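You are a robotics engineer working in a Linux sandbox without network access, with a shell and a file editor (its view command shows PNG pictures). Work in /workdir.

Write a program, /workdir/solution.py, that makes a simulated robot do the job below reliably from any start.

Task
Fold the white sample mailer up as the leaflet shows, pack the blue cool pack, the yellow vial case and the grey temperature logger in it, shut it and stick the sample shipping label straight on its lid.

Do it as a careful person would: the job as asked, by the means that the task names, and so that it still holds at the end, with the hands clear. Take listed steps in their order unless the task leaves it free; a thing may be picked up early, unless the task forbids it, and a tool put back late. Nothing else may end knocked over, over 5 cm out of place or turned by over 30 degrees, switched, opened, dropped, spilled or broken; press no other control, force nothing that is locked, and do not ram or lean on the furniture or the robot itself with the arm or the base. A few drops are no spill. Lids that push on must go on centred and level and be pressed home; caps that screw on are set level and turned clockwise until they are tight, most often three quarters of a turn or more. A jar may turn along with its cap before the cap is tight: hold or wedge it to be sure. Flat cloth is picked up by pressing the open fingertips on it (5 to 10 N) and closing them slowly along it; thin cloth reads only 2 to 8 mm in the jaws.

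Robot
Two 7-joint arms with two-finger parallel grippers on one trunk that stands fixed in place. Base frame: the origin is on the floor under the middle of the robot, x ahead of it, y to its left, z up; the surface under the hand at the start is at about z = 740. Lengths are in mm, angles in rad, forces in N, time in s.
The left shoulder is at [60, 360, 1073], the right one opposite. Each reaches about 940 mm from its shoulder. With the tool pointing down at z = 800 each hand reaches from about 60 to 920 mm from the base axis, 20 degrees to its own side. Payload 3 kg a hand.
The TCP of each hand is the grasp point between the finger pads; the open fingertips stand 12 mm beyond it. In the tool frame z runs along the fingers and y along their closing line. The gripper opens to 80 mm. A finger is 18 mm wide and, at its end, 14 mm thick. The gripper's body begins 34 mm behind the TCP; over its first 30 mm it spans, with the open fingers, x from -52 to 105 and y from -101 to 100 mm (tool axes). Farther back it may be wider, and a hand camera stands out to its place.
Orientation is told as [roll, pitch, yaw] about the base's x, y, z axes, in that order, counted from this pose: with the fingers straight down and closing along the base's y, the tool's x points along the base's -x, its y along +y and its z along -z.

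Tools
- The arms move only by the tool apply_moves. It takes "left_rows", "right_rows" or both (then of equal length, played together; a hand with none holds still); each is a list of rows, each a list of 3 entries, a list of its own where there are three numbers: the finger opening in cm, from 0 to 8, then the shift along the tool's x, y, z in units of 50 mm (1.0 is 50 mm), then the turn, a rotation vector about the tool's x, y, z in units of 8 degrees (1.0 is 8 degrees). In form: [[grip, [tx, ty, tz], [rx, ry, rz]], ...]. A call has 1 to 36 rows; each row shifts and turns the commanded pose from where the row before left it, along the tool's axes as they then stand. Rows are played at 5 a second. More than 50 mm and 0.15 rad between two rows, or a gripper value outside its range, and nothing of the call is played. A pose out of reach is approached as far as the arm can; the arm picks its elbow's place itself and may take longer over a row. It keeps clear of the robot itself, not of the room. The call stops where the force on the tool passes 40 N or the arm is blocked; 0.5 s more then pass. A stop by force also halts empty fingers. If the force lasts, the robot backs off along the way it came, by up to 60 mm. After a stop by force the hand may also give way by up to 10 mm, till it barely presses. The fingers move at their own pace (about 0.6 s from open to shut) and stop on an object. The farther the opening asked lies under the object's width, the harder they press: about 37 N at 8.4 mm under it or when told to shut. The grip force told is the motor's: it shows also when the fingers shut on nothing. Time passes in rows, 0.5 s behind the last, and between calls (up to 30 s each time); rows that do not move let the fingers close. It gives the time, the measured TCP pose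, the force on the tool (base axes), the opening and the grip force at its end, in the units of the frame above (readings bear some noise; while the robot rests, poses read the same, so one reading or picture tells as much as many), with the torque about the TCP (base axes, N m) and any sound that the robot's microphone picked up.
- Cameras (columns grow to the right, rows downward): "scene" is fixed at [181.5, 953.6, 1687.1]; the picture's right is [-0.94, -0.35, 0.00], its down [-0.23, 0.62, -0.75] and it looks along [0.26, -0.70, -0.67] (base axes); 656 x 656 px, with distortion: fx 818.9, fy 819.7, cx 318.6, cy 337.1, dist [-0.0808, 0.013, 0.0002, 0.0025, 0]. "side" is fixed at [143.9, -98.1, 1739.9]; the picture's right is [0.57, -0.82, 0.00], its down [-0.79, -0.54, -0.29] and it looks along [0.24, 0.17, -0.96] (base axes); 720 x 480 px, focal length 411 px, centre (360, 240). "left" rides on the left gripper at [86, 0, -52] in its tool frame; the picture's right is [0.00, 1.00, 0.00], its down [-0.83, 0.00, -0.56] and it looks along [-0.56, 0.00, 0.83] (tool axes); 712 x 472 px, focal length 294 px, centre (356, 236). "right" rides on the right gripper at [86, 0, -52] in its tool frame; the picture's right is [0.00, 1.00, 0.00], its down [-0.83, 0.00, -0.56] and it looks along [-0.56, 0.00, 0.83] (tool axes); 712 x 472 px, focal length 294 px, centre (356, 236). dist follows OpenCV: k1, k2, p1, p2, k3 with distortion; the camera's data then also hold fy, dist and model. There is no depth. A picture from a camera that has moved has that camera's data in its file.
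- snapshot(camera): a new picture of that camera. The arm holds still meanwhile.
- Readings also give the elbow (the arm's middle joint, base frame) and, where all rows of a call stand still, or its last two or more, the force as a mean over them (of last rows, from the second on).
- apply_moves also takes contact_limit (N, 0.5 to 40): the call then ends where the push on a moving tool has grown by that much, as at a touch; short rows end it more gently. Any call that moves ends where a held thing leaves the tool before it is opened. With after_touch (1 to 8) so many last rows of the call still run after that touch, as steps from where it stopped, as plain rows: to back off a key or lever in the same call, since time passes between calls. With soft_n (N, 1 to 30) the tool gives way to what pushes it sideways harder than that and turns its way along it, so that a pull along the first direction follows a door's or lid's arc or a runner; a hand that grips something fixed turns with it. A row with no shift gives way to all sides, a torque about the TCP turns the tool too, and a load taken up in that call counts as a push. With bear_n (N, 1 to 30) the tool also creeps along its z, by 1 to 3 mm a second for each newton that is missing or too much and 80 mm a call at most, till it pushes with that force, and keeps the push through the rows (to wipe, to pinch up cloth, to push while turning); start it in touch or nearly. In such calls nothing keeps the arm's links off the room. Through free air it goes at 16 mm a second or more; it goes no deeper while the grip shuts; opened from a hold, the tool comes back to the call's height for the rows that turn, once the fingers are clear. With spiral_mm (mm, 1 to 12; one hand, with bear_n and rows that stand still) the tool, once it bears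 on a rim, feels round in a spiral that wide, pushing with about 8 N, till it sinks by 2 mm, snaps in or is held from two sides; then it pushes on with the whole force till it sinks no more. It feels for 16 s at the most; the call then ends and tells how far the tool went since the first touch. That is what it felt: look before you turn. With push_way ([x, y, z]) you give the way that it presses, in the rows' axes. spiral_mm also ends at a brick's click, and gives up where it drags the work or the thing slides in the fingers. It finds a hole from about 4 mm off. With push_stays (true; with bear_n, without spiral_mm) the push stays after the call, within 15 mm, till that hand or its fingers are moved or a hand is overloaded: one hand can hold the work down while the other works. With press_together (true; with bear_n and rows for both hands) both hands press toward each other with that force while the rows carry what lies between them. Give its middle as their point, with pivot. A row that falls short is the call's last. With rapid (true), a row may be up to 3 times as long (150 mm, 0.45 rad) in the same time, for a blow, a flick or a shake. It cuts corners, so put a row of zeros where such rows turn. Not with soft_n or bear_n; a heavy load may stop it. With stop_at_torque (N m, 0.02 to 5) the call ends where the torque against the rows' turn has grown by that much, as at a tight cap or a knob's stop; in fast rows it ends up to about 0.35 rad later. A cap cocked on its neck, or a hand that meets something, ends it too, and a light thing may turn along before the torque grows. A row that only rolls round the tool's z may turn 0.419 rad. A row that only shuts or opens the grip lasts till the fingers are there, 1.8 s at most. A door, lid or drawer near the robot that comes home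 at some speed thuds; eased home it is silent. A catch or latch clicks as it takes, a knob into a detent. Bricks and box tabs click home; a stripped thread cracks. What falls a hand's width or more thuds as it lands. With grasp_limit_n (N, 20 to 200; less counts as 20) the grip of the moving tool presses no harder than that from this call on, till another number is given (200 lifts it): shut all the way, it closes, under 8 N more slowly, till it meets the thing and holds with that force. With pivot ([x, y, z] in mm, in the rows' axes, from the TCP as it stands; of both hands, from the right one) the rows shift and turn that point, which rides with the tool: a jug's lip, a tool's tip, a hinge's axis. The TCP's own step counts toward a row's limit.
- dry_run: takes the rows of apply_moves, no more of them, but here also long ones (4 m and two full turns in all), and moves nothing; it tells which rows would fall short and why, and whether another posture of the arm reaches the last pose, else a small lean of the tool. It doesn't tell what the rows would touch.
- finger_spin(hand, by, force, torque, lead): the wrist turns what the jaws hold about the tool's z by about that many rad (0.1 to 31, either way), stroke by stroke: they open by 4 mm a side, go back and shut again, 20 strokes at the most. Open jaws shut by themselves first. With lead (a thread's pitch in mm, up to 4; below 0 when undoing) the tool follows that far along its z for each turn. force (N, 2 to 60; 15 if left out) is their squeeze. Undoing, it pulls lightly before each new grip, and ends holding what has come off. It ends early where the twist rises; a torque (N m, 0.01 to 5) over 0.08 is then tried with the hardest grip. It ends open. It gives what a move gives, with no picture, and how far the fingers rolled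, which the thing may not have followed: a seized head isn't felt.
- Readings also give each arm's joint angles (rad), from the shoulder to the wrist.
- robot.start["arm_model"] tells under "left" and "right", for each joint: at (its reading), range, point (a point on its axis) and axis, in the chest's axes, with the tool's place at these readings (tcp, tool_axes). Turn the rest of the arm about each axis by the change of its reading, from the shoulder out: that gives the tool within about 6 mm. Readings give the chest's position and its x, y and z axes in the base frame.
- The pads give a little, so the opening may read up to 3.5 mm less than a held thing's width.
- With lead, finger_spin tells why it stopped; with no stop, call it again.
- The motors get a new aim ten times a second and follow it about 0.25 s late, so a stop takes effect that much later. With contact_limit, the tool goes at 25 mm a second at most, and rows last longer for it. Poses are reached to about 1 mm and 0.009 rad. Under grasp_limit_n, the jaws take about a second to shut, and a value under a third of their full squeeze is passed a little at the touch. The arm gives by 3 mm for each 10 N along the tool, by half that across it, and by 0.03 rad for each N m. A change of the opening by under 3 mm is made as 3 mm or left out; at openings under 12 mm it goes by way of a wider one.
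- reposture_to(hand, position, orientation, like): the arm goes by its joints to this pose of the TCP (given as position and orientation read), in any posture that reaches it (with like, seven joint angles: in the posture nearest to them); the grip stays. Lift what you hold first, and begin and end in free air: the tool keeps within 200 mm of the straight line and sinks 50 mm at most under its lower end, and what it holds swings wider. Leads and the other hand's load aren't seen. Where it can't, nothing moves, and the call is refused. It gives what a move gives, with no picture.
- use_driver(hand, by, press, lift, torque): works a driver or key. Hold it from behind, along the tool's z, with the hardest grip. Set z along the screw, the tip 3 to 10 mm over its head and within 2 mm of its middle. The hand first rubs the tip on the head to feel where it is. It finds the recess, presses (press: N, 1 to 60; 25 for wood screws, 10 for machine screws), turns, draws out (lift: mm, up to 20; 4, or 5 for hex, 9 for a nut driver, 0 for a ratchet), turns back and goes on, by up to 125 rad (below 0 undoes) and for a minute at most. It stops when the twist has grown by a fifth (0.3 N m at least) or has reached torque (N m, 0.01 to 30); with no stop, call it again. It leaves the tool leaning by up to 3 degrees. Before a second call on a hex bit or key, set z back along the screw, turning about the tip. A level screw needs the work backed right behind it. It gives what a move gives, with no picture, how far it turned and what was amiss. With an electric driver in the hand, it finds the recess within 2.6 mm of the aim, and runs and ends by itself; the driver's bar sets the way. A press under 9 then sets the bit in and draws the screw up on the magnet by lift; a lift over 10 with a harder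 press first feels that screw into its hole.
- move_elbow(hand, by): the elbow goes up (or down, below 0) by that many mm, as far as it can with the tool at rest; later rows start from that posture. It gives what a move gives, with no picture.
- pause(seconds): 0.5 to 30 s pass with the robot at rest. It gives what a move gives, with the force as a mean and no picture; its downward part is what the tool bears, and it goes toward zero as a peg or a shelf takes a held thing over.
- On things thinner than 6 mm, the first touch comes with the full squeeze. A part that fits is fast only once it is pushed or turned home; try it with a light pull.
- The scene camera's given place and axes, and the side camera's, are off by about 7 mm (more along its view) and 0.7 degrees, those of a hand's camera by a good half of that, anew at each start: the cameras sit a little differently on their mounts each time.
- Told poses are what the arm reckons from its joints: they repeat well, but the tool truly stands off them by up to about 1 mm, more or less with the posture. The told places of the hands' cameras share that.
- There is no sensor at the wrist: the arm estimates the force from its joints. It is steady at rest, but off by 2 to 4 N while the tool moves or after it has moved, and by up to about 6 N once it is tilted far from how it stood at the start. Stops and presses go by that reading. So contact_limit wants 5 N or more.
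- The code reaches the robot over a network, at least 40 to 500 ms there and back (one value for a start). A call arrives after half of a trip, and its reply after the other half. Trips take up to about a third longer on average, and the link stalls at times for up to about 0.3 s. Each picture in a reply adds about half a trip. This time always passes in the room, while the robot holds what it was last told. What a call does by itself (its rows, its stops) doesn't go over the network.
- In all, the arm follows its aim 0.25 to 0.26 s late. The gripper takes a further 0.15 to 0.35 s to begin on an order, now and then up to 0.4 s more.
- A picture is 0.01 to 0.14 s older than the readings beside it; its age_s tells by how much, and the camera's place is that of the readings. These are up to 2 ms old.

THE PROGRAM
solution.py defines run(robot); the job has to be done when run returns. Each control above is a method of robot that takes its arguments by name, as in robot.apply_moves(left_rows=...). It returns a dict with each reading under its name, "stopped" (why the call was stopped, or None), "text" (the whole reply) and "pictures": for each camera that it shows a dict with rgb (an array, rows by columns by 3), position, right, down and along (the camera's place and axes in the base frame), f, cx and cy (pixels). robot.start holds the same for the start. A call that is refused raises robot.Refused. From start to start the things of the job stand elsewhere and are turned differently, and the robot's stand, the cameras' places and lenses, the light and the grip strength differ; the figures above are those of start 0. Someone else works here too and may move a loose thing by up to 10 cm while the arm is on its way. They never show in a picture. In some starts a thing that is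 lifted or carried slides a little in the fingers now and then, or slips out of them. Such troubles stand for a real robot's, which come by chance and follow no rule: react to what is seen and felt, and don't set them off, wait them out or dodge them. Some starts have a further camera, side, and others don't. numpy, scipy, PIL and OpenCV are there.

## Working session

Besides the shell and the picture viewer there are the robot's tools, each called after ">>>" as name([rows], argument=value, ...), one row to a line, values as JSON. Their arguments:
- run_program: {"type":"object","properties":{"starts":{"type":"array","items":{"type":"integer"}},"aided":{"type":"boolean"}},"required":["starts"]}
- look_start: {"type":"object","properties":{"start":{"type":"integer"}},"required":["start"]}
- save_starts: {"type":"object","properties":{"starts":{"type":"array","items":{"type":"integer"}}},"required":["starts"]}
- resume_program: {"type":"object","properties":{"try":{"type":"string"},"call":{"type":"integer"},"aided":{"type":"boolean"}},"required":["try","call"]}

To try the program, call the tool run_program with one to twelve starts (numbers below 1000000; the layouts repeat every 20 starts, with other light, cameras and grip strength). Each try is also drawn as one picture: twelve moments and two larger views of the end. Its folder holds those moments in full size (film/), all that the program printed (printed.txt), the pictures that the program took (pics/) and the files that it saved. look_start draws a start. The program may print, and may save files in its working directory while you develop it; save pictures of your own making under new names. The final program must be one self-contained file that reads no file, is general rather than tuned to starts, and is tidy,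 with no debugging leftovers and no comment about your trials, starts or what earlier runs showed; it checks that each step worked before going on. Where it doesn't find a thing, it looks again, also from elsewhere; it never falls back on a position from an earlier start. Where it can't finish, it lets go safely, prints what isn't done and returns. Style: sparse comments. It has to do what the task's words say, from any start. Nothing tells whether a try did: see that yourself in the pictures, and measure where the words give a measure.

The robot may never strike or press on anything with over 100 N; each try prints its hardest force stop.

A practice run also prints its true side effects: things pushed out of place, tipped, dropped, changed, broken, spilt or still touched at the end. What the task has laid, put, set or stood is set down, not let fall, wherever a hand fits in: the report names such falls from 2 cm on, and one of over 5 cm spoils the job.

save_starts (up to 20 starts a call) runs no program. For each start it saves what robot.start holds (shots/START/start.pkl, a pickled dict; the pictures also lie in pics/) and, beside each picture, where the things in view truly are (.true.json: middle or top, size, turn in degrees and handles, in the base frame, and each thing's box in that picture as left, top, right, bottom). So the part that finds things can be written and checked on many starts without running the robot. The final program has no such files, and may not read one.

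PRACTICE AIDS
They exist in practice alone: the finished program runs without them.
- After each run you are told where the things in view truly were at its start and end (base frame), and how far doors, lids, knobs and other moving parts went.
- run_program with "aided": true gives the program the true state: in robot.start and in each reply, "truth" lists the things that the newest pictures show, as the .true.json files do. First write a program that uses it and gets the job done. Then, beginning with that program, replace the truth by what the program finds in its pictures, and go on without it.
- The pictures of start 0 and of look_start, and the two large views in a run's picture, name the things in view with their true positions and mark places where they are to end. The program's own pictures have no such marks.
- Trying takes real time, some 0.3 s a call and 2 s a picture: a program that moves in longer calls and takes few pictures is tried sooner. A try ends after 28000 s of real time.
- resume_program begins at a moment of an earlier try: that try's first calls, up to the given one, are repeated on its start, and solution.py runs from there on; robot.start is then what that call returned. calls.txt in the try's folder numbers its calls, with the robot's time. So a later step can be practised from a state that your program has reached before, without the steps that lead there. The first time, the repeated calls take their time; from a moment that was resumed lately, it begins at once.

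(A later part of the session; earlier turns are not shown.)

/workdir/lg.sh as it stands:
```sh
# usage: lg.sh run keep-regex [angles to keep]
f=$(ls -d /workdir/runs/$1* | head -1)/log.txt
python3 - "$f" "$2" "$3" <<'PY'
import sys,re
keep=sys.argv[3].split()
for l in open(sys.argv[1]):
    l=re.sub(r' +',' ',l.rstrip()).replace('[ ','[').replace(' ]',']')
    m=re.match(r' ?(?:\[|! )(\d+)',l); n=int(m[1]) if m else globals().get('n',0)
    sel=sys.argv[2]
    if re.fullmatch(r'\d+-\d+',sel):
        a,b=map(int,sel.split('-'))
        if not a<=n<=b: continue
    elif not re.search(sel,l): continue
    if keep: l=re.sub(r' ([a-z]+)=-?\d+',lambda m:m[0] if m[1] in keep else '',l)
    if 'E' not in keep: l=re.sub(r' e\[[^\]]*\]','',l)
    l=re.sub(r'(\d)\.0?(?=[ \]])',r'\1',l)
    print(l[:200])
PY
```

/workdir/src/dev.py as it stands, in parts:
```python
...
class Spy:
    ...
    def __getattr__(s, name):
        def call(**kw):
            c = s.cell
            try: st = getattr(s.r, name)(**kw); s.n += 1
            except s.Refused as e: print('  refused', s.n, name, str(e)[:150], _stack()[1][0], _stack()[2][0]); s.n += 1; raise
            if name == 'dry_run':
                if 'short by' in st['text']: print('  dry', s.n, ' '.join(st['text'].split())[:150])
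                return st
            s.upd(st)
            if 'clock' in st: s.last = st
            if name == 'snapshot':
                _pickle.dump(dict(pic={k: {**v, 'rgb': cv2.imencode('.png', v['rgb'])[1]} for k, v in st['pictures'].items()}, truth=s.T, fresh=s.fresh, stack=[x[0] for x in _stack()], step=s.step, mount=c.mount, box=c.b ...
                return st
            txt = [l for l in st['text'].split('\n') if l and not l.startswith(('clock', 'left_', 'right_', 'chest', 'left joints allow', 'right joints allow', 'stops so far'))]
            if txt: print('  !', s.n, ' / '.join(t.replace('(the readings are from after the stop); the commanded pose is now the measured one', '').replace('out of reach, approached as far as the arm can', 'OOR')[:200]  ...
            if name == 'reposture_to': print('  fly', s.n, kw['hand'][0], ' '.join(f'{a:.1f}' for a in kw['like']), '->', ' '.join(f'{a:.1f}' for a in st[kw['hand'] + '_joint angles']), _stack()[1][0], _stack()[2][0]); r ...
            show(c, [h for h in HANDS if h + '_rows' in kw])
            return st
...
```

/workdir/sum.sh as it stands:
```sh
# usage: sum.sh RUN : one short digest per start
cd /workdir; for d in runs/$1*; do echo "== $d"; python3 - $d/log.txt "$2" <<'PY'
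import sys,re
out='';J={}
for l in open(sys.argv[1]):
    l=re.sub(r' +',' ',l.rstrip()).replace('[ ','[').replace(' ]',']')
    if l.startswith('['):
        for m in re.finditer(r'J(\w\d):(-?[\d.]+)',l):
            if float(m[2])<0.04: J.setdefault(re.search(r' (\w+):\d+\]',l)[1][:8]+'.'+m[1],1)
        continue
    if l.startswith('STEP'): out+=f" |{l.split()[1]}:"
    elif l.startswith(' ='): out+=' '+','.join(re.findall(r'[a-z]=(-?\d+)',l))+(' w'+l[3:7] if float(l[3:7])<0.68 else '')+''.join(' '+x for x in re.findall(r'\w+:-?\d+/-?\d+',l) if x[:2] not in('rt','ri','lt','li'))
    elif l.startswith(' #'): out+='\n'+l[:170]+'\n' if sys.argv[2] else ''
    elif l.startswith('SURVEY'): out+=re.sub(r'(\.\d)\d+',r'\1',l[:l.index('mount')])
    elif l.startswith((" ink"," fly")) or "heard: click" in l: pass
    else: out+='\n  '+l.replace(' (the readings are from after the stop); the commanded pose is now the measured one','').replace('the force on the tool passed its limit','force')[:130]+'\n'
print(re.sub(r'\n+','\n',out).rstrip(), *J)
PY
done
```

```bash
cd /workdir; bash sum.sh 082 1; grep "fly [0-9]" runs/082*/log.txt | cut -c1-120
```

```text
== runs/082_start65
 |11: 
  packing the vial case: the fingers missed the vial case
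 
 # after cool pack: [-45. 2.4 11.] y89 t0 vial case: [-320. -24. 9.] y-90 t0 logger: [447.7 -147.5 8.] y135 t0 label: [399.9 -57.4 75.] y23 t0
 |12: 95 
 # after cool pack: [-44.5 2.9 11.] y89 t0 vial case: [-241.5 -16.9 9.] y-90 t0 logger: [0.5 -2.2 11.] y91 t0 label: [478.4 -49.7 75.] y23 t0
 |13: 1,96 |14: 1,99,50 |15: 93,88 |16:
   refused 527 reposture_to it found no way there; nothing moved inspect_label lay_label
   refused 528 reposture_to it found no way there; nothing moved inspect_label lay_label
   refused 530 reposture_to it found no way there; nothing moved inspect_label lay_label
   refused 531 reposture_to it found no way there; nothing moved inspect_label lay_label
   refused 532 reposture_to it found no way there; nothing moved inspect_label lay_label
   refused 533 reposture_to it found no way there; nothing moved inspect_label lay_label
   refused 534 reposture_to it found no way there; nothing moved inspect_label lay_label
   refused 535 reposture_to it found no way there; nothing moved inspect_label lay_label
   refused 536 reposture_to it found no way there; nothing moved inspect_label lay_label
   ! 538 right hand OOR: row 8 (row 8: joint 3, 5 at its end (1 is at the shoulder); short by 8.0 mm and 0.052 rad)
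  laying the label on the lid: out of reach, approached as far as the arm can: row 8 (row 8: joint 3, 5 at its end (1 is at the shou
   ! 541 right hand OOR: row 1 (row 1: joint 3, 5 at its end (1 is at the shoulder); short by 8.0 mm and 0.035 rad)
   refused 544 reposture_to it found no way there; nothing moved both_sides look
   refused 545 reposture_to it found no way there; nothing moved both_sides look
   refused 547 reposture_to it found no way there; nothing moved both_sides look
   ! 549 right hand OOR: row 16 (row 16: joint 5, 6 at its end (1 is at the shoulder); short by 4.0 mm and 0.087 rad)
  GIVEUP laying the label on the lid out of reach, approached as far as the arm can: row 16 (row 16: joint 5, 6 at its end (1 is at 
   ! 552 right hand OOR: row 1 (row 1: joint 5, 6 at its end (1 is at the shoulder); short by 5.0 mm and 0.07 rad) fly.r3 back_out.r3 retreat.r3 fly.r6 back_out.r5 retreat.r5
  fly 356 r 0.8 0.6 0.0 2.1 1.3 0.3 -2.0 -> 1.3 0.1 -0.6 2.2 0.7 0.6 -1.4 __init__ carry
  fly 395 r 0.6 0.5 0.0 2.2 1.3 0.4 -2.2 -> 0.0 -0.1 0.6 2.4 0.7 0.7 -1.5 __init__ carry
  fly 430 l 0.5 0.4 -0.0 2.3 0.3 0.4 -1.3 -> 0.7 -0.1 -0.2 2.3 0.1 0.9 -1.2 __init__ bend_wing
  fly 450 r 0.6 0.1 0.0 2.3 0.5 0.5 -1.1 -> 0.3 0.0 0.3 2.3 0.4 0.6 -0.9 both_sides look
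  fly 457 r 0.8 0.6 -0.0 1.9 0.2 0.6 -1.0 -> 0.6 0.2 0.2 1.9 0.1 1.0 -0.9 __init__ bend_wing
  fly 480 l 0.2 -0.0 0.0 2.5 0.6 0.6 -1.5 -> 0.3 -0.2 -0.1 2.5 0.4 0.7 -1.3 both_sides look
  fly 511 l 0.3 -0.1 -0.0 2.5 0.6 0.5 -1.4 -> 0.3 -0.2 -0.0 2.5 0.4 0.7 -1.3 both_sides look
  fly 520 r -0.9 0.2 0.7 2.6 2.4 0.4 1.7 -> -2.2 0.7 2.1 2.6 2.5 -0.3 1.5 peel_label lay_label
  fly 530 r -1.4 0.7 1.6 2.5 1.4 -0.1 1.4 -> -1.8 1.1 2.0 2.7 1.9 -0.5 0.8 inspect_label lay_label
  fly 547 r -1.7 0.2 2.1 2.5 2.3 0.1 0.6 -> -1.8 0.3 2.3 2.5 2.4 -0.0 0.4 both_sides look
```

```bash
cd /workdir; ./lg.sh 082_start65 "350-395" "xx" | sed 's/; the commanded pose is now the measured one//' | cut -c1-170; ls runs/082_start65/shot03[5-9]*
```

```text
[351 overview:715] l[-388.5 0 312.3] F[1 -3 -1] g80 r[388 -0.1 312.2] F[-1 1 -1] g80 | box [-95 32 1] y0 t0
[354 carry:1052] l[-279.9 -20.3 222.3] F[2 -2 0] g80 | box [-1.2 -0.3 1] y0.1 t0
[355 fly:303] r[480.6 -31 312] F[0 1 0] g80 | box [-1.2 -0.3 1] y0.1 t0
 fly 356 r 0.8 0.6 0 2.1 1.3 0.3 -2 -> 1.3 0.1 -0.6 2.2 0.7 0.6 -1.4 __init__ carry
[358 fly:308] r[57.5 -66.7 137.5] F[0 0 1] g40 | box [-1.2 -0.3 1] y0.1 t0
[360 __init__:960] r[58.1 -57.4 48.5] F[-2 0 1] g40 | box [-1.2 -0.3 1] y0.1 t0
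[361 __init__:961] r[58.1 -57.4 48.4] F[-2 0 1] g3 | box [-1.2 -1.3 2] y0.1 t0
[362 carry:1054] r[58.2 -57.6 49.8] F[-1 0 -1] g3 | box [-1.2 -1.3 3] y0.1 t0
[363 carry:1057] r[58.1 -58.4 50.2] F[-2 1 -2] g3 | box [-1.9 -1.2 4] y0 t1
[364 release:973] r[57.9 -57.5 48.6] F[-1 1 -1] g3 | box [-1.9 -1.2 3] y0 t1
[365 release:974] r[57.9 -57.5 48.6] F[-1 2 0] g30 | box [-0.9 -1.2 1] y0 t0
[366 release:975] r[59.1 -67.8 148.1] F[-1 1 -2] g30 | box [-0.9 -1.2 1] y0 t0
[367 both_sides:756] l[-138.9 -21.1 211.7] F[-1 0 -1] g80 r[139.5 -22.7 212.7] F[-2 1 -2] g80 | box [-0.9 -1.2 1] y0 t0
 = 0.80 [560.9 17.1 -89.8] err [-0.9 0.1] -0.2 cool pack
[370 gets_at:1234] r[331.6 -40.6 273] F[-2 1 0] g80 | box [-0.9 0.1 1] y0 t0
[372 take:1205] l[-13.7 0.5 239.1] F[-2 -2 0] g69 | box [27 -217.3 1] y-90 t0
[374 take:1208] l[-14.1 0.2 119.3] F[-2 -1 1] g80 | box [27 -217.3 1] y-90 t0
[376 take:1214] l[-14.2 0.5 54.3] F[-1 0 -1] g69 | box [27.2 -219.9 1] y-89.6 t0
[377 take:1215] l[-14 0.8 18.9] F[-1 0 0] g69 | box [27.2 -219.9 1] y-89.6 t0
[378 take:1216] l[-14.4 0.3 18.7] F[-1 0 0] g0 | box [27.2 -219.9 1] y-89.6 t0
packing the vial case: the fingers missed the vial case
[379 back_out:262] l[-14.6 0.3 23.9] F[-1 0 0] g69 | box [27.2 -219.9 1] y-89.6 t0
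[380 back_out:262] l[-14.8 0.5 34.3] F[-1 0 -2] g69 | box [27.2 -219.9 1] y-89.6 t0
[381 back_out:262] l[-14.1 0.9 44.4] F[-1 0 -1] g69 | box [27.2 -219.9 1] y-89.6 t0
[382 back_out:262] l[-14.2 0.8 53.9] F[-2 1 -2] g69 | box [27.2 -219.9 1] y-89.6 t0
[383 back_out:262] l[-14.6 -0.2 75.4] F[-1 0 -2] g69 | box [27.2 -219.9 1] y-89.6 t0
[384 back_out:262] l[-15.5 -1.7 96.6] F[-1 -1 -1] g69 | box [27.2 -219.9 1] y-89.6 t0
[385 back_out:262] l[-15.7 -2.7 118.8] F[1 -1 -2] g80 | box [27.2 -219.9 1] y-89.6 t0
[386 back_out:262] l[-16.2 -2.9 158.7] F[-1 1 -2] g80 | box [27.2 -219.9 1] y-89.6 t0
[387 retreat:802] l[-15.8 -2.7 199.9] F[0 0 -1] g80 | box [27.2 -219.9 1] y-89.6 t0
[388 back_out:262] r[-11.2 -551.7 272.4] F[1 1 0] g80 | box [27.2 -219.9 1] y-89.6 t0
[389 retreat:802] r[-11.2 -551.7 272.4] F[1 1 0] g80 | box [27.2 -219.9 1] y-89.6 t0
[390 both_sides:756] l[-138.7 -22 211.4] F[0 -1 -1] g80 r[140.2 -22.2 211.7] F[-1 0 -1] g80 | box [-0.9 0.1 1] y-0.2 t0
 = 0.79 [560.6 17 -89.9] err [-1 0.4] -0.1 vial case cool pack
 # after cool pack: [-45 2.4 11] y89 t0 vial case: [-320 -24 9] y-90 t0 logger: [447.7 -147.5 8] y135 t0 label: [399.9 -57.4 75] y23 t0
STEP 12 packing the logger call 392
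[393 carry:1052] l[-278.8 -19.4 222] F[1 0 -1] g80 | box [-1 0.4 1] y-0.1 t0
[394 fly:303] r[139.6 -22.3 279.9] F[-1 1 -1] g80 | box [-1 0.4 1] y-0.1 t0
 fly 395 r 0.6 0.5 0 2.2 1.3 0.4 -2.2 -> 0 -0.1 0.6 2.4 0.7 0.7 -1.5 __init__ carry
runs/082_start65/shot0352.pkl
runs/082_start65/shot0353.pkl
runs/082_start65/shot0359.pkl
runs/082_start65/shot0368.pkl
runs/082_start65/shot0369.pkl
runs/082_start65/shot0375.pkl
runs/082_start65/shot0391.pkl
runs/082_start65/shot0392.pkl
runs/082_start65/shot0398.pkl
```

```bash
cd /workdir; ls; wc -l src/*.py; cat mk.sh
```

```text
__pycache__
arm.npy
arm.py
c1.py
data.py
dry.json
e1.py
e2.py
e3.py
e4.py
ed.py
eng.py
env.py
exp.py
f1.py
f2.py
f3.py
fake.py
fitarm.py
g1.py
g2.py
geo.py
ik.py
k1.py
k2.py
k3.py
k4.py
last.sh
lay.py
leaf.py
lg.sh
lib0.py
lid.sh
mk.sh
mont.py
old
pics
probe.py
probe2.py
probe3.py
q1.py
r.py
r_full.py
r_lid.py
r_shut.py
rect.py
res.py
runs
shots
solution.py
src
start0
sum.sh
summ.py
t1.py
t10.py
t11.py
t12.py
t2.py
t3.py
t4.py
t5.py
t6.py
t7.py
t8.py
t9.py
top.py
v
x1.py
  121 src/cell.py
  327 src/core.py
  101 src/dev.py
   37 src/fit.py
  222 src/fold.py
   88 src/job.py
   92 src/label.py
   92 src/lid.py
  178 src/pack.py
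  129 src/plan.py
  318 src/sight.py
 1705 total
cd /workdir; cat src/{core,sight,fit,cell,plan,fold,pack,lid,label,job,dev}.py > solution.py; [ -n "$1" ] && echo "$1" >> solution.py; python3 -m py_compile solution.py
```

```bash
cd /workdir; cat src/core.py
```

```text
import re
from functools import partial
from itertools import count, islice, product
from typing import Callable, NamedTuple

import cv2
import numpy as np
from scipy.ndimage import maximum_filter
from scipy.optimize import least_squares
from scipy.spatial.distance import cdist
from scipy.spatial.transform import Rotation

HANDS = ('left', 'right')
X, Y, Z = np.eye(3)
DOWN = np.diag([-1.0, 1.0, -1.0])
TABLE = 740.0
TIP = 12.3
FREE_AIR = 280
LEEWAY = np.array([0.5, 0.5, 0.5, 0.35, 0.5, 0.8, 0.45])
SIDE = {'right': 1, 'left': -1}
OTHER = {'right': 'left', 'left': 'right'}
HINGE_V, HINGE_U, EAR_U, CARD = 56.5, 93.3, 90.5, 1.5


class Trouble(Exception):
    """A step went wrong in a way that another try may mend."""


class GiveUp(Exception):
    """The job can't be finished."""


def vec(*a):
    return np.array(a, float)


def unit(v):
    return np.asarray(v, float) / np.linalg.norm(v)


def rot(axis, deg):
    return Rotation.from_rotvec(unit(axis) * np.radians(deg)).as_matrix()


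def sin(deg):
    return np.sin(np.radians(deg))


def cos(deg):
    return np.cos(np.radians(deg))


def wrap(deg, period=360):
    return (deg + period / 2) % period - period / 2


def span(a, b, step):
    return np.linspace(a, b, int(np.ceil(abs(b - a) / step)) + 1)


def tool(heading, lean=0, toward=0):
    """Fingers down, the camera toward `heading`, the wrist leaning by `lean` toward `toward`."""
    return rot([-sin(toward), cos(toward), 0], lean) @ rot(Z, heading - 180) @ DOWN


def sided(hand, heading, lean=0, toward=0):
    """A tool orientation told for the right hand, mirrored for the left."""
    return tool(heading, lean, toward) if hand == 'right' else tool(180 - heading, lean, 180 - toward)


def split(R, hand):
    """A tool orientation as lean vector and heading, the heading kept inside the wrist's range."""
    up = -R[:, 2]
    axis = np.cross(Z, up)
    lean = axis * np.arctan2(np.linalg.norm(axis), up[2]) / max(np.linalg.norm(axis), 1e-9)
    x = Rotation.from_rotvec(-lean).apply(R[:, 0])
    middle = 105 if hand == 'left' else 255
    return np.append(lean, middle + wrap(np.degrees(np.arctan2(x[1], x[0])) - middle))


def join(s):
    return Rotation.from_rotvec(s[:3]).as_matrix() @ tool(s[3])


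def at(point, R, grip, x=0, y=0):
    """The pose that puts the spot (x, y) of the fingertips' end face on `point`."""
    return vec(*point) - R @ vec(x, y, TIP), R, grip


def foot(point, R, grip):
    """The pose with the fingertips' middle over `point` and their lowest corner at its height."""
    drop = 9 * abs(R[2, 0]) + (grip / 2 + 14) * abs(R[2, 1])
    return at(vec(*point) + drop * Z, R, grip)


def against(point, normal, R, grip=0, finger=None, overlap=0):
    """The pose in which the fingertips, or the one farthest along `finger`, touch a panel's face at `point`."""
    n = R.T @ normal
    half, y = (grip / 2 + 14, 0) if finger is None else (7, np.sign(R[:, 1] @ finger) * (grip / 2 + 7))
    return at(point + normal * (CARD + 9 * abs(n[0]) + half * abs(n[1]) + overlap * max(0, n[2])), R, grip, y=y)


def turned(pose, pivot, axis, deg, shift=(0, 0, 0)):
    Q = rot(axis, deg)
    return pivot + Q @ (pose[0] - pivot) + shift, Q @ pose[1], pose[2]


def moved(pose, *by):
    return pose[0] + by, pose[1], pose[2]


def raised(pose, by):
    return moved(pose, 0, 0, by)


def lifted(pose, height):
    return raised(pose, max(0, height - pose[0][2]))


def gripping(pose, grip):
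    return pose[0], pose[1], grip


def apart(a, b):
    return np.linalg.norm(a[0] - b[0]) + 70 * np.linalg.norm(a[1] - b[1])


class Arms:
    """Moves the hands through poses (position, orientation, opening) given in a work frame on the table."""

    def __init__(self, robot):
        self.robot, self.read = robot, robot.start
        self.clicks, self.holder, self.pushes, self.trails = 0, None, {}, {h: [] for h in HANDS}
        self.frame(0, 0, 0)
        self.aim = {h: self.measured(h) for h in HANDS}
        self.grip = {h: self.opening(h) for h in HANDS}

    def measured(self, hand):
        R = Rotation.from_euler('xyz', self.read[hand + '_orientation']).as_matrix() @ DOWN
        return vec(*self.read[hand + '_position']), R

    def opening(self, hand):
        return self.read[hand + '_opening']

    def sync(self, hand):
        self.aim[hand] = self.measured(hand)

    def miss(self, hand):
        return apart(self.aim[hand], self.measured(hand))

    def frame(self, x, y, yaw):
        self.origin, self.axes, self.yaw = vec(x, y, TABLE), rot(Z, yaw), yaw

    def local(self, p):
        return (np.asarray(p) - self.origin) @ self.axes

    def pose(self, hand):
        p, R = self.aim[hand]
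        return self.local(p), self.axes.T @ R, self.grip[hand]

    def steps(self, paths, speed, turn):
        last = {h: self.aim[h] for h in paths}
        out = {h: [] for h in paths}
        for k in range(max(map(len, paths.values()))):
            legs, n = {}, 1
            for h, path in paths.items():
                p, R, grip = path[min(k, len(path) - 1)]
                p, R = self.origin + self.axes @ p, self.axes @ R
                a, b = split(last[h][1], h), split(R, h)
                if abs(wrap(b[3] - a[3])) < 15:
                    b[3] = a[3] + wrap(b[3] - a[3])
                angle = np.degrees(np.linalg.norm(b[:3] - a[:3])) + abs(b[3] - a[3])
                n = max(n, int(np.ceil(5 * max(np.linalg.norm(p - last[h][0]) / speed, angle / turn) - 0.02)))
                legs[h] = last[h][0], p, a, b, grip
                last[h] = p, R
            for h, (p0, p, a, b, grip) in legs.items():
                out[h] += [(p0 + (p - p0) * t, join(a + (b - a) * t), grip) for t in np.arange(1, n + 1) / n]
        return out

    @staticmethod
    def rows(aim, steps):
        """The rows that lead from `aim` through the steps, and the aim that they leave."""
        (p, R), rows = aim, []
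        for q, Q, grip in steps:
            shift, twist = R.T @ (q - p) / 50, Rotation.from_matrix(R.T @ Q).as_rotvec() / np.radians(8)
            shift, twist = shift / max(1, np.linalg.norm(shift) / 0.999), twist / max(1, np.linalg.norm(twist) / 1.07)
            rows.append([float(np.clip(grip / 10, 0, 8)), list(shift), list(twist)])
            p, R = p + R @ shift * 50, R @ Rotation.from_rotvec(twist * np.radians(8)).as_matrix()
        return rows, (p, R)

    def reaches(self, hand, path):
        (p, R), rows = self.aim[hand], []
        for q, Q, _ in self.steps({hand: path}, 600, 100)[hand]:
            rows.append([8.0, list(R.T @ (q - p) / 50), list(Rotation.from_matrix(R.T @ Q).as_rotvec() / np.radians(8))])
            p, R = q, Q
        return 'short by' not in self.robot.dry_run(**{hand + '_rows': rows})['text']

    def go(self, *paths, **options):
        why = self.attempt(*paths, **options)
        if why:
            raise Trouble(why)

    def stroke(self, *paths, **options):
        """A folding move, which is of use even if the arm falls short of its end."""
        why = self.attempt(*paths, **options)
        if why and 'out of reach' not in why:
            raise Trouble(why)

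    def attempt(self, paths, speed=200, turn=40, wait=0, loaded=False, **options):
        """Plays each hand's poses in step and returns why that stopped early, if it did."""
        paths = {h: [p] if isinstance(p, tuple) else p for h, p in paths.items()}
        steps = {h: s + s[-1:] * wait for h, s in self.steps(paths, speed, turn).items()}
        self.pushes = {h: n for h, n in self.pushes.items() if h not in paths}
        while any(steps.values()):
            rows = {}
            for h in paths:
                rows[h + '_rows'], self.aim[h] = self.rows(self.aim[h], steps[h][:36])
                self.grip[h] = rows[h + '_rows'][-1][0] * 10
            self.read = self.robot.apply_moves(**rows, **options)
            self.clicks += str(self.read.get('heard') or '').count('click')
            why, short = self.read['stopped'], re.search(r'out of reach.*', self.read['text'])
            if short and not why and max(map(self.miss, paths)) > 12:
                why = short[0]
            row = re.search(r'row (\d+)', why or '')
            played = int(row[1]) if row else 36
            for h in paths:
                self.remember(h, steps[h][:played], speed >= 100)
                steps[h] = steps[h][played:]
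                if why or short or 'bear_n' in options:
                    self.sync(h)
            for h in HANDS:
                if self.read['stopped'] and h not in paths:
                    self.restore(h, why)
            if why and (loaded or 'left the tool' not in why):
                return why

    def restore(self, hand, why):
        """A stop makes the idle hand slack too; it takes up its place or its push again."""
        pose = self.pose(hand)
        self.sync(hand)
        if hand in self.pushes:
            self.bear(hand, self.pushes[hand])
        elif f'{hand} hand' not in why and np.linalg.norm(pose[0] - self.pose(hand)[0]) > 2:
            self.attempt({hand: pose}, 15)

    def remember(self, hand, steps, free):
        """Keeps the way by which a hand came down from free air, without its loops."""
        trail = self.trails[hand]
        for p, R, grip in steps:
            near = [k for k, (q, Q, _) in enumerate(trail) if apart((p, R), (q, Q)) < 8]
            if free and p[2] > TABLE + 135:
                trail[:] = [(p, R, grip)]
            elif near:
                q, Q, before = trail[near[0]]
                trail[near[0]:] = [(q, Q, max(grip, before))]
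            else:
                trail.append((p, R, grip))

    def back_out(self, hand):
        for p, R, grip in self.trails[hand][::-1]:
            pose = self.local(p), self.axes.T @ R, max(grip, self.grip[hand])
            self.stroke({hand: pose}, 60, wait=3 * (grip > self.grip[hand] + 8))

    def wound(self, hand):
        shoulder, _, upper, _, fore, bend, _ = self.read[hand + '_joint angles']
        return abs(shoulder) > 1.5 or max(abs(upper), abs(fore)) > 1.25 or bend < -0.1

    def pose_at(self, hand, angles):
        model, R, p = self.robot.start['arm_model'][hand], np.eye(3), np.zeros(3)
        for axis, point, angle in zip(model['axis'], model['point'], angles - model['at']):
            point, turn = R @ point + p, rot(R @ axis, np.degrees(angle))
            R, p = turn @ R, turn @ (p - point) + point
        return self.local(R @ model['tcp'] + p + self.robot.start['chest position']), self.axes.T @ R @ np.transpose(model['tool_axes']), self.grip[hand]

    def postures(self, hand, pose):
        """Joint angles for a pose, those with the elbow up, the wrist bent and leeway in the joints first."""
        def error(q):
            p, R, _ = self.pose_at(hand, q)
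            return np.r_[(p - pose[0]) / 10, 10 * (R - pose[1]).ravel(), 0.4 * q[2], 2 * np.maximum(0, LEEWAY - np.minimum(q - low, high - q))]

        (low, high), found = np.transpose(self.robot.start['arm_model'][hand]['range']), []
        seeds = [(0.5, 0.2, 0, 2.4, fore, 0.5, roll) for fore in (-2, 0, 2) for roll in (-2.5, 0.5)]
        for fit in sorted((least_squares(error, seed, bounds=(low, high), max_nfev=30) for seed in seeds), key=lambda fit: fit.cost):
            if np.abs(fit.fun[:12]).max() < 0.5 and all(np.abs(fit.x - q).max() > 0.8 for q in found):
                found.append(fit.x)
        return found[:3]

    def swing(self, hand, pose, like, halvings=2):
        """Goes to a pose by the joints; a way that is refused is tried in two halves."""
        orientation = Rotation.from_matrix(self.axes @ pose[1] @ DOWN).as_euler('xyz')
        try:
            self.read = self.robot.reposture_to(hand=hand, position=list(self.origin + self.axes @ pose[0]), orientation=list(orientation), like=list(like))
        except self.robot.Refused:
            half = (like + self.read[hand + '_joint angles']) / 2
            midway = (self.pose(hand)[0] + pose[0]) / 2, *self.pose_at(hand, half)[1:]
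            return halvings > 0 and self.swing(hand, midway, half, halvings - 1) and self.swing(hand, pose, like, halvings - 1)
        self.sync(hand)
        self.trails[hand].clear()
        return True

    def fly(self, hand, *path):
        """Swings to free air above a path's first pose, in a posture that suits the path, and sinks to it."""
        self.attempt({hand: lifted(self.pose(hand), FREE_AIR)})
        above = lifted(path[0], FREE_AIR)
        for like in self.postures(hand, min(path, key=lambda pose: pose[0][2])):
            if self.swing(hand, above, like) and self.reaches(hand, path):
                break
        self.go({hand: [above, path[0]]})

    def bear(self, hand, newtons):
        """Pushes down where the hand stands, and goes on pushing till it is moved."""
        pose = self.pose(hand)
        self.go({hand: pose}, wait=8, bear_n=newtons, push_way=list(-pose[1][2]), push_stays=True)
        self.pushes[hand] = newtons

    def press(self, hand, newtons):
        """Sinks a hand that nearly touches till it pushes down with about that force."""
        for _ in range(5):
            lack = newtons - self.read[hand + '_force'][2]
            if abs(lack) < 2.5:
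                break
            self.go({hand: raised(self.pose(hand), -np.clip(lack / 2.8, -4, 5))}, 10, wait=2)

    def ease(self, hand, rise=24):
        self.go({hand: raised(self.pose(hand), rise)}, 25)
        self.sync(hand)
        self.holder = None
```

```bash
cd /workdir; cat src/cell.py src/job.py
```

```text
SURE = 0.62
VANTAGES = [(x, y, heading) for heading in (0, -70) for x, y in ((600, 270), (460, 420), (440, 150), (640, 120))]


class Cell(Arms):
    """The arms, and what their cameras have shown of the bench."""

    def __init__(self, robot):
        super().__init__(robot)
        self.mount = {h: np.zeros(6) for h in HANDS}
        self.box = {'x': 520, 'y': 0, 'yaw': -90, **dict.fromkeys(MAILER.crease, 0)}
        self.places, self.locked, self.packed = {}, set(), set()
        self.edge = self.leaflet = self.feeder = self.start = self.home = None
        self.labelled, self.pressed, self.seen = False, None, None

    def snap(self, hand):
        return View(self.robot.snapshot(camera=hand)['pictures'][hand], hand, self.opening(hand), self.mount)

    def travel(self, poses, height):
        """Up to a height and on to each hand's pose; an arm that is or gets wound up goes there by its joints."""
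        straight = {h: [lifted(self.pose(h), height), poses[h]] for h in poses if not self.wound(h)}
        if straight:
            self.attempt(straight)
        for hand, pose in poses.items():
            if self.wound(hand) or apart(self.pose(hand), pose) > 12:
                self.fly(hand, pose)

    def overview(self, x=520, y=390, heading=0):
        self.frame(x, 0, -90)
        self.travel({h: at((SIDE[h] * y, 0, 300), sided(h, heading, 8, 180), 80) for h in HANDS}, 300)
        return [self.snap(h) for h in HANDS]

    def seek(self, what, finder, views, enough):
        """Runs a finder on the pictures, and on new ones from other vantages till it is sure enough."""
        for vantage in [None] + VANTAGES:
            worth, state = finder(self.overview(*vantage) if vantage else views)
            if worth > enough:
                return state
        raise GiveUp(f'the {what} is nowhere to be seen')

    def survey(self):
        """Finds the blank, calibrates the hand cameras on it, and finds all else."""
        views = self.overview()
        self.box = self.seek('mailer', lambda views: locate(MAILER, self.box, views, (230, 260), np.arange(0, 360, 6), 14), views, 0.4)
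        middle = placed(70 * Y, spot(self.box))
        for hand in HANDS:
            self.frame(*middle[:2], -90)
            for a in (45, -45, -135):
                self.go({hand: at((SIDE[hand] * 70 * cos(a), 70 * sin(a), 220), sided(hand, a), 80)})
                views.append(self.snap(hand))
            self.go({hand: at((SIDE[hand] * 330, -60, 300), sided(hand, 0), 80)})
        self.box = refine(MAILER, self.box, views, PLACE, (12, 9, 5, 3, 2, 2), self.mount)
        if min(merit(MAILER, self.box, [view]) for view in views[2:]) < 0.55:
            self.mount = {h: np.zeros(6) for h in HANDS}
            raise Trouble('the pictures of the blank disagree')
        self.edge = self.seek('bench edge', lambda views: locate(BENCH, dict(x=380, y=0, yaw=-90), views, (190, 0), (-3, 0, 3), 4), views[:2], 0.4)['x']
        behind = dict(x=self.edge + 450, y=0, yaw=-90)
        self.leaflet = self.seek('leaflet', lambda views: locate(LEAFLET, behind, views, (120, 300), range(-8, 9, 4), 10), views, 0.33)
        self.feeder = self.seek('label', lambda views: discover(FEEDER, views, self.edge), views, 0.55)
        self.find_items(views)

    def find_items(self, views=None):
        views = views or self.overview()
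        for name in ITEMS:
            if name not in {*self.places, *self.packed}:
                self.places[name] = self.seek(name, lambda views: discover(ITEMS[name], views, self.edge), views, 0.72)

    def both_sides(self):
        x, y, yaw = spot(self.box)
        self.frame(max(x, 425), y, yaw if abs(wrap(yaw + 90)) < 12 else -90)
        self.travel({h: at((SIDE[h] * 135, -20, 200), sided(h, -20, 20, -20), 80) for h in HANDS}, 200)
        return [self.snap(h) for h in HANDS]

    def look(self, expected=None):
        """Measures the mailer's place and creases and sees what lies in it; the work frame is then the mailer's."""
        expected, views = expected or {}, self.both_sides()
        worth, box = fit_mailer(self.box, views, expected, 14, 4)
        if worth < SURE:
            box = fit_mailer(self.box, views + self.overview(), expected, 154, 40)[1]
            self.box.update({k: box[k] for k in PLACE})
            views = self.both_sides()
            worth, box = fit_mailer(self.box, views, expected, 14, 4)
        if worth < SURE:
            worth, box = fit_mailer(box, views, {name: box[name] for name in MAILER.crease}, 14, 4)
        if worth < 0.45:
            raise GiveUp('the mailer is not to be made out')
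        self.box = box
        self.frame(*spot(box))
        self.seen = self.read
        if box['lid'] > 80:
            self.labelled = printed_on(spot(box), LABEL_U, LID_TOP, views)
        elif len(self.locked) == 2:
            self.packed |= {name for name in ITEMS if name not in self.places and lies_in(box, ITEMS[name], views)}

    @property
    def looking(self):
        return self.seen is self.read

    def glance(self, hand):
        """Makes sure on the way down that the mailer still lies where it did."""
        self.sync(hand)
        view = self.snap(hand)
        good, seen = agreement(MAILER, self.box, view, MAILER.edges(self.box, view))
        if (good * seen).sum() < 0.45 * seen.sum():
            raise Trouble('the mailer is not where it was')

    def retreat(self):
        """Draws both hands back by the way they came, the one that holds the card last, or else straight up."""
        for hand in sorted(HANDS, key=lambda h: h in self.pushes or h == self.holder):
            try:
                self.back_out(hand)
            except Trouble:
                p, R, _ = self.pose(hand)
                grip = min(self.opening(hand) + 16, 80)
                self.attempt({hand: (p, R, grip)}, wait=3)
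                self.attempt({hand: (p - 60 * R[:, 2], R, grip)}, 40)
            self.attempt({hand: lifted(self.pose(hand), 200)}, 100)
        self.holder = None


class Step(NamedTuple):
    name: str
    act: Callable
    done: Callable
    needs: tuple = ()
    creases: dict = None
    tries: int = 4


def near(cell, place, mm, degrees):
    x, y, yaw = spot(cell.box)
    return np.hypot(x - place[0], y - place[1]) < mm and abs(wrap(yaw - place[2])) < degrees


def past(**angles):
    return lambda cell: all(cell.box[name.replace('_', ' ')] > angle for name, angle in angles.items())


def survey(cell):
    cell.survey()
    choose_places(cell)


def job():
    """The steps in the leaflet's order. What a step needs is made sure of before each try, its creases are measured after."""
    def at_place(which):
        return Step('moving the mailer', lambda cell: carry(cell, getattr(cell, which)), lambda cell: near(cell, getattr(cell, which), 15, 6), (), {'front': 77})

    found = Step('finding the items', Cell.find_items, lambda cell: len({*cell.places, *cell.packed}) == len(ITEMS))
    cleared = Step('clearing the bench', clear_bench, lambda cell: len(cell.places) == len(ITEMS) and not in_the_way(cell), (found,), None, 9)
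    seen = Step('looking at the blank', Cell.look, lambda cell: cell.looking)
    laid = Step('placing the blank', slide_blank, lambda cell: cell.box['front'] > FRONT_RAISED or near(cell, cell.start, 4, 2), (cleared, seen), {}, 6)
    at_start, at_home = at_place('start'), at_place('home')
    yield Step('surveying the bench', survey, lambda cell: cell.home is not None)
    yield cleared
    yield Step('folding the front wall', fold_front, past(front=65), (seen, laid), {'front': 78})
    yield Step('creasing the back wall', lift_back, past(back=22), (at_start,), {'front': 77, 'back': 39})
    yield Step('folding the back wall', fold_back, past(back=58), (at_start,), {'back': 76, 'lid': 0})
    for hand in HANDS:
        ears = f'{hand} back ear', f'{hand} front ear'
        yield Step(f'folding the {hand} ears', partial(fold_ears, hand=hand), past(**dict.fromkeys(ears, EAR_REST)), (at_home,),
                   {'front': 77, 'back': 73, **dict.fromkeys(ears, 86)})
    for hand in HANDS[::-1]:
        wall = f'{hand} wall'
        yield Step(f'creasing the {wall}', partial(crease_side, hand=hand), past(**{wall: 19}), (at_home,), {wall: 26})
        yield Step(f'locking the {wall}', partial(roll_side, hand=hand), lambda cell, hand=hand: hand in cell.locked, (at_home,),
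                   dict.fromkeys(('front', 'back', wall, f'{hand} top', f'{hand} inner'), 90))
    for name in ITEMS:
        yield Step(f'packing the {name}', partial(pack, name=name), lambda cell, name=name: name in cell.packed, (at_home, found), {})
    yield Step('folding the right wing', fold_right_wing, past(right_wing=85), (at_home,), {'lid': 0, 'right wing': 97})
    yield Step('folding the left wing and the tuck flap', fold_left_wing_and_tuck, past(left_wing=85, tuck=40), (at_home,),
               {'lid': 0, 'left wing': 97, 'tuck': 52})
    yield Step('shutting the lid', shut_lid, past(lid=86, tuck=74), (at_home,), {'lid': 91, 'tuck': 88})
    yield Step('laying the label on the lid', lay_label, lambda cell: cell.labelled, (), {'lid': 91})
    yield Step('pressing the label down', press_label, lambda cell: cell.labelled and cell.pressed and near(cell, cell.pressed, 8, 5), (), {'lid': 91})


def achieve(cell, step):
    for _ in range(step.tries):
        if step.done(cell):
            return
        for need in step.needs:
            achieve(cell, need)
        if step.done(cell):
            return
        try:
            step.act(cell)
        except Trouble as why:
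            print(f'{step.name}: {why}')
            cell.retreat()
        if step.creases is not None:
            cell.look(step.creases)
    if not step.done(cell):
        raise GiveUp(f'{step.name} failed {step.tries} times')


def run(robot):
    cell, steps = Cell(robot), list(job())
    try:
        while steps:
            achieve(cell, steps[0])
            steps.pop(0)
        print('The mailer is folded, packed, shut and labelled.')
    except (GiveUp, Trouble, robot.Refused) as why:
        cell.retreat()
        print(f'Stopped, since {why}. Not done:', ', '.join(step.name for step in steps))
```

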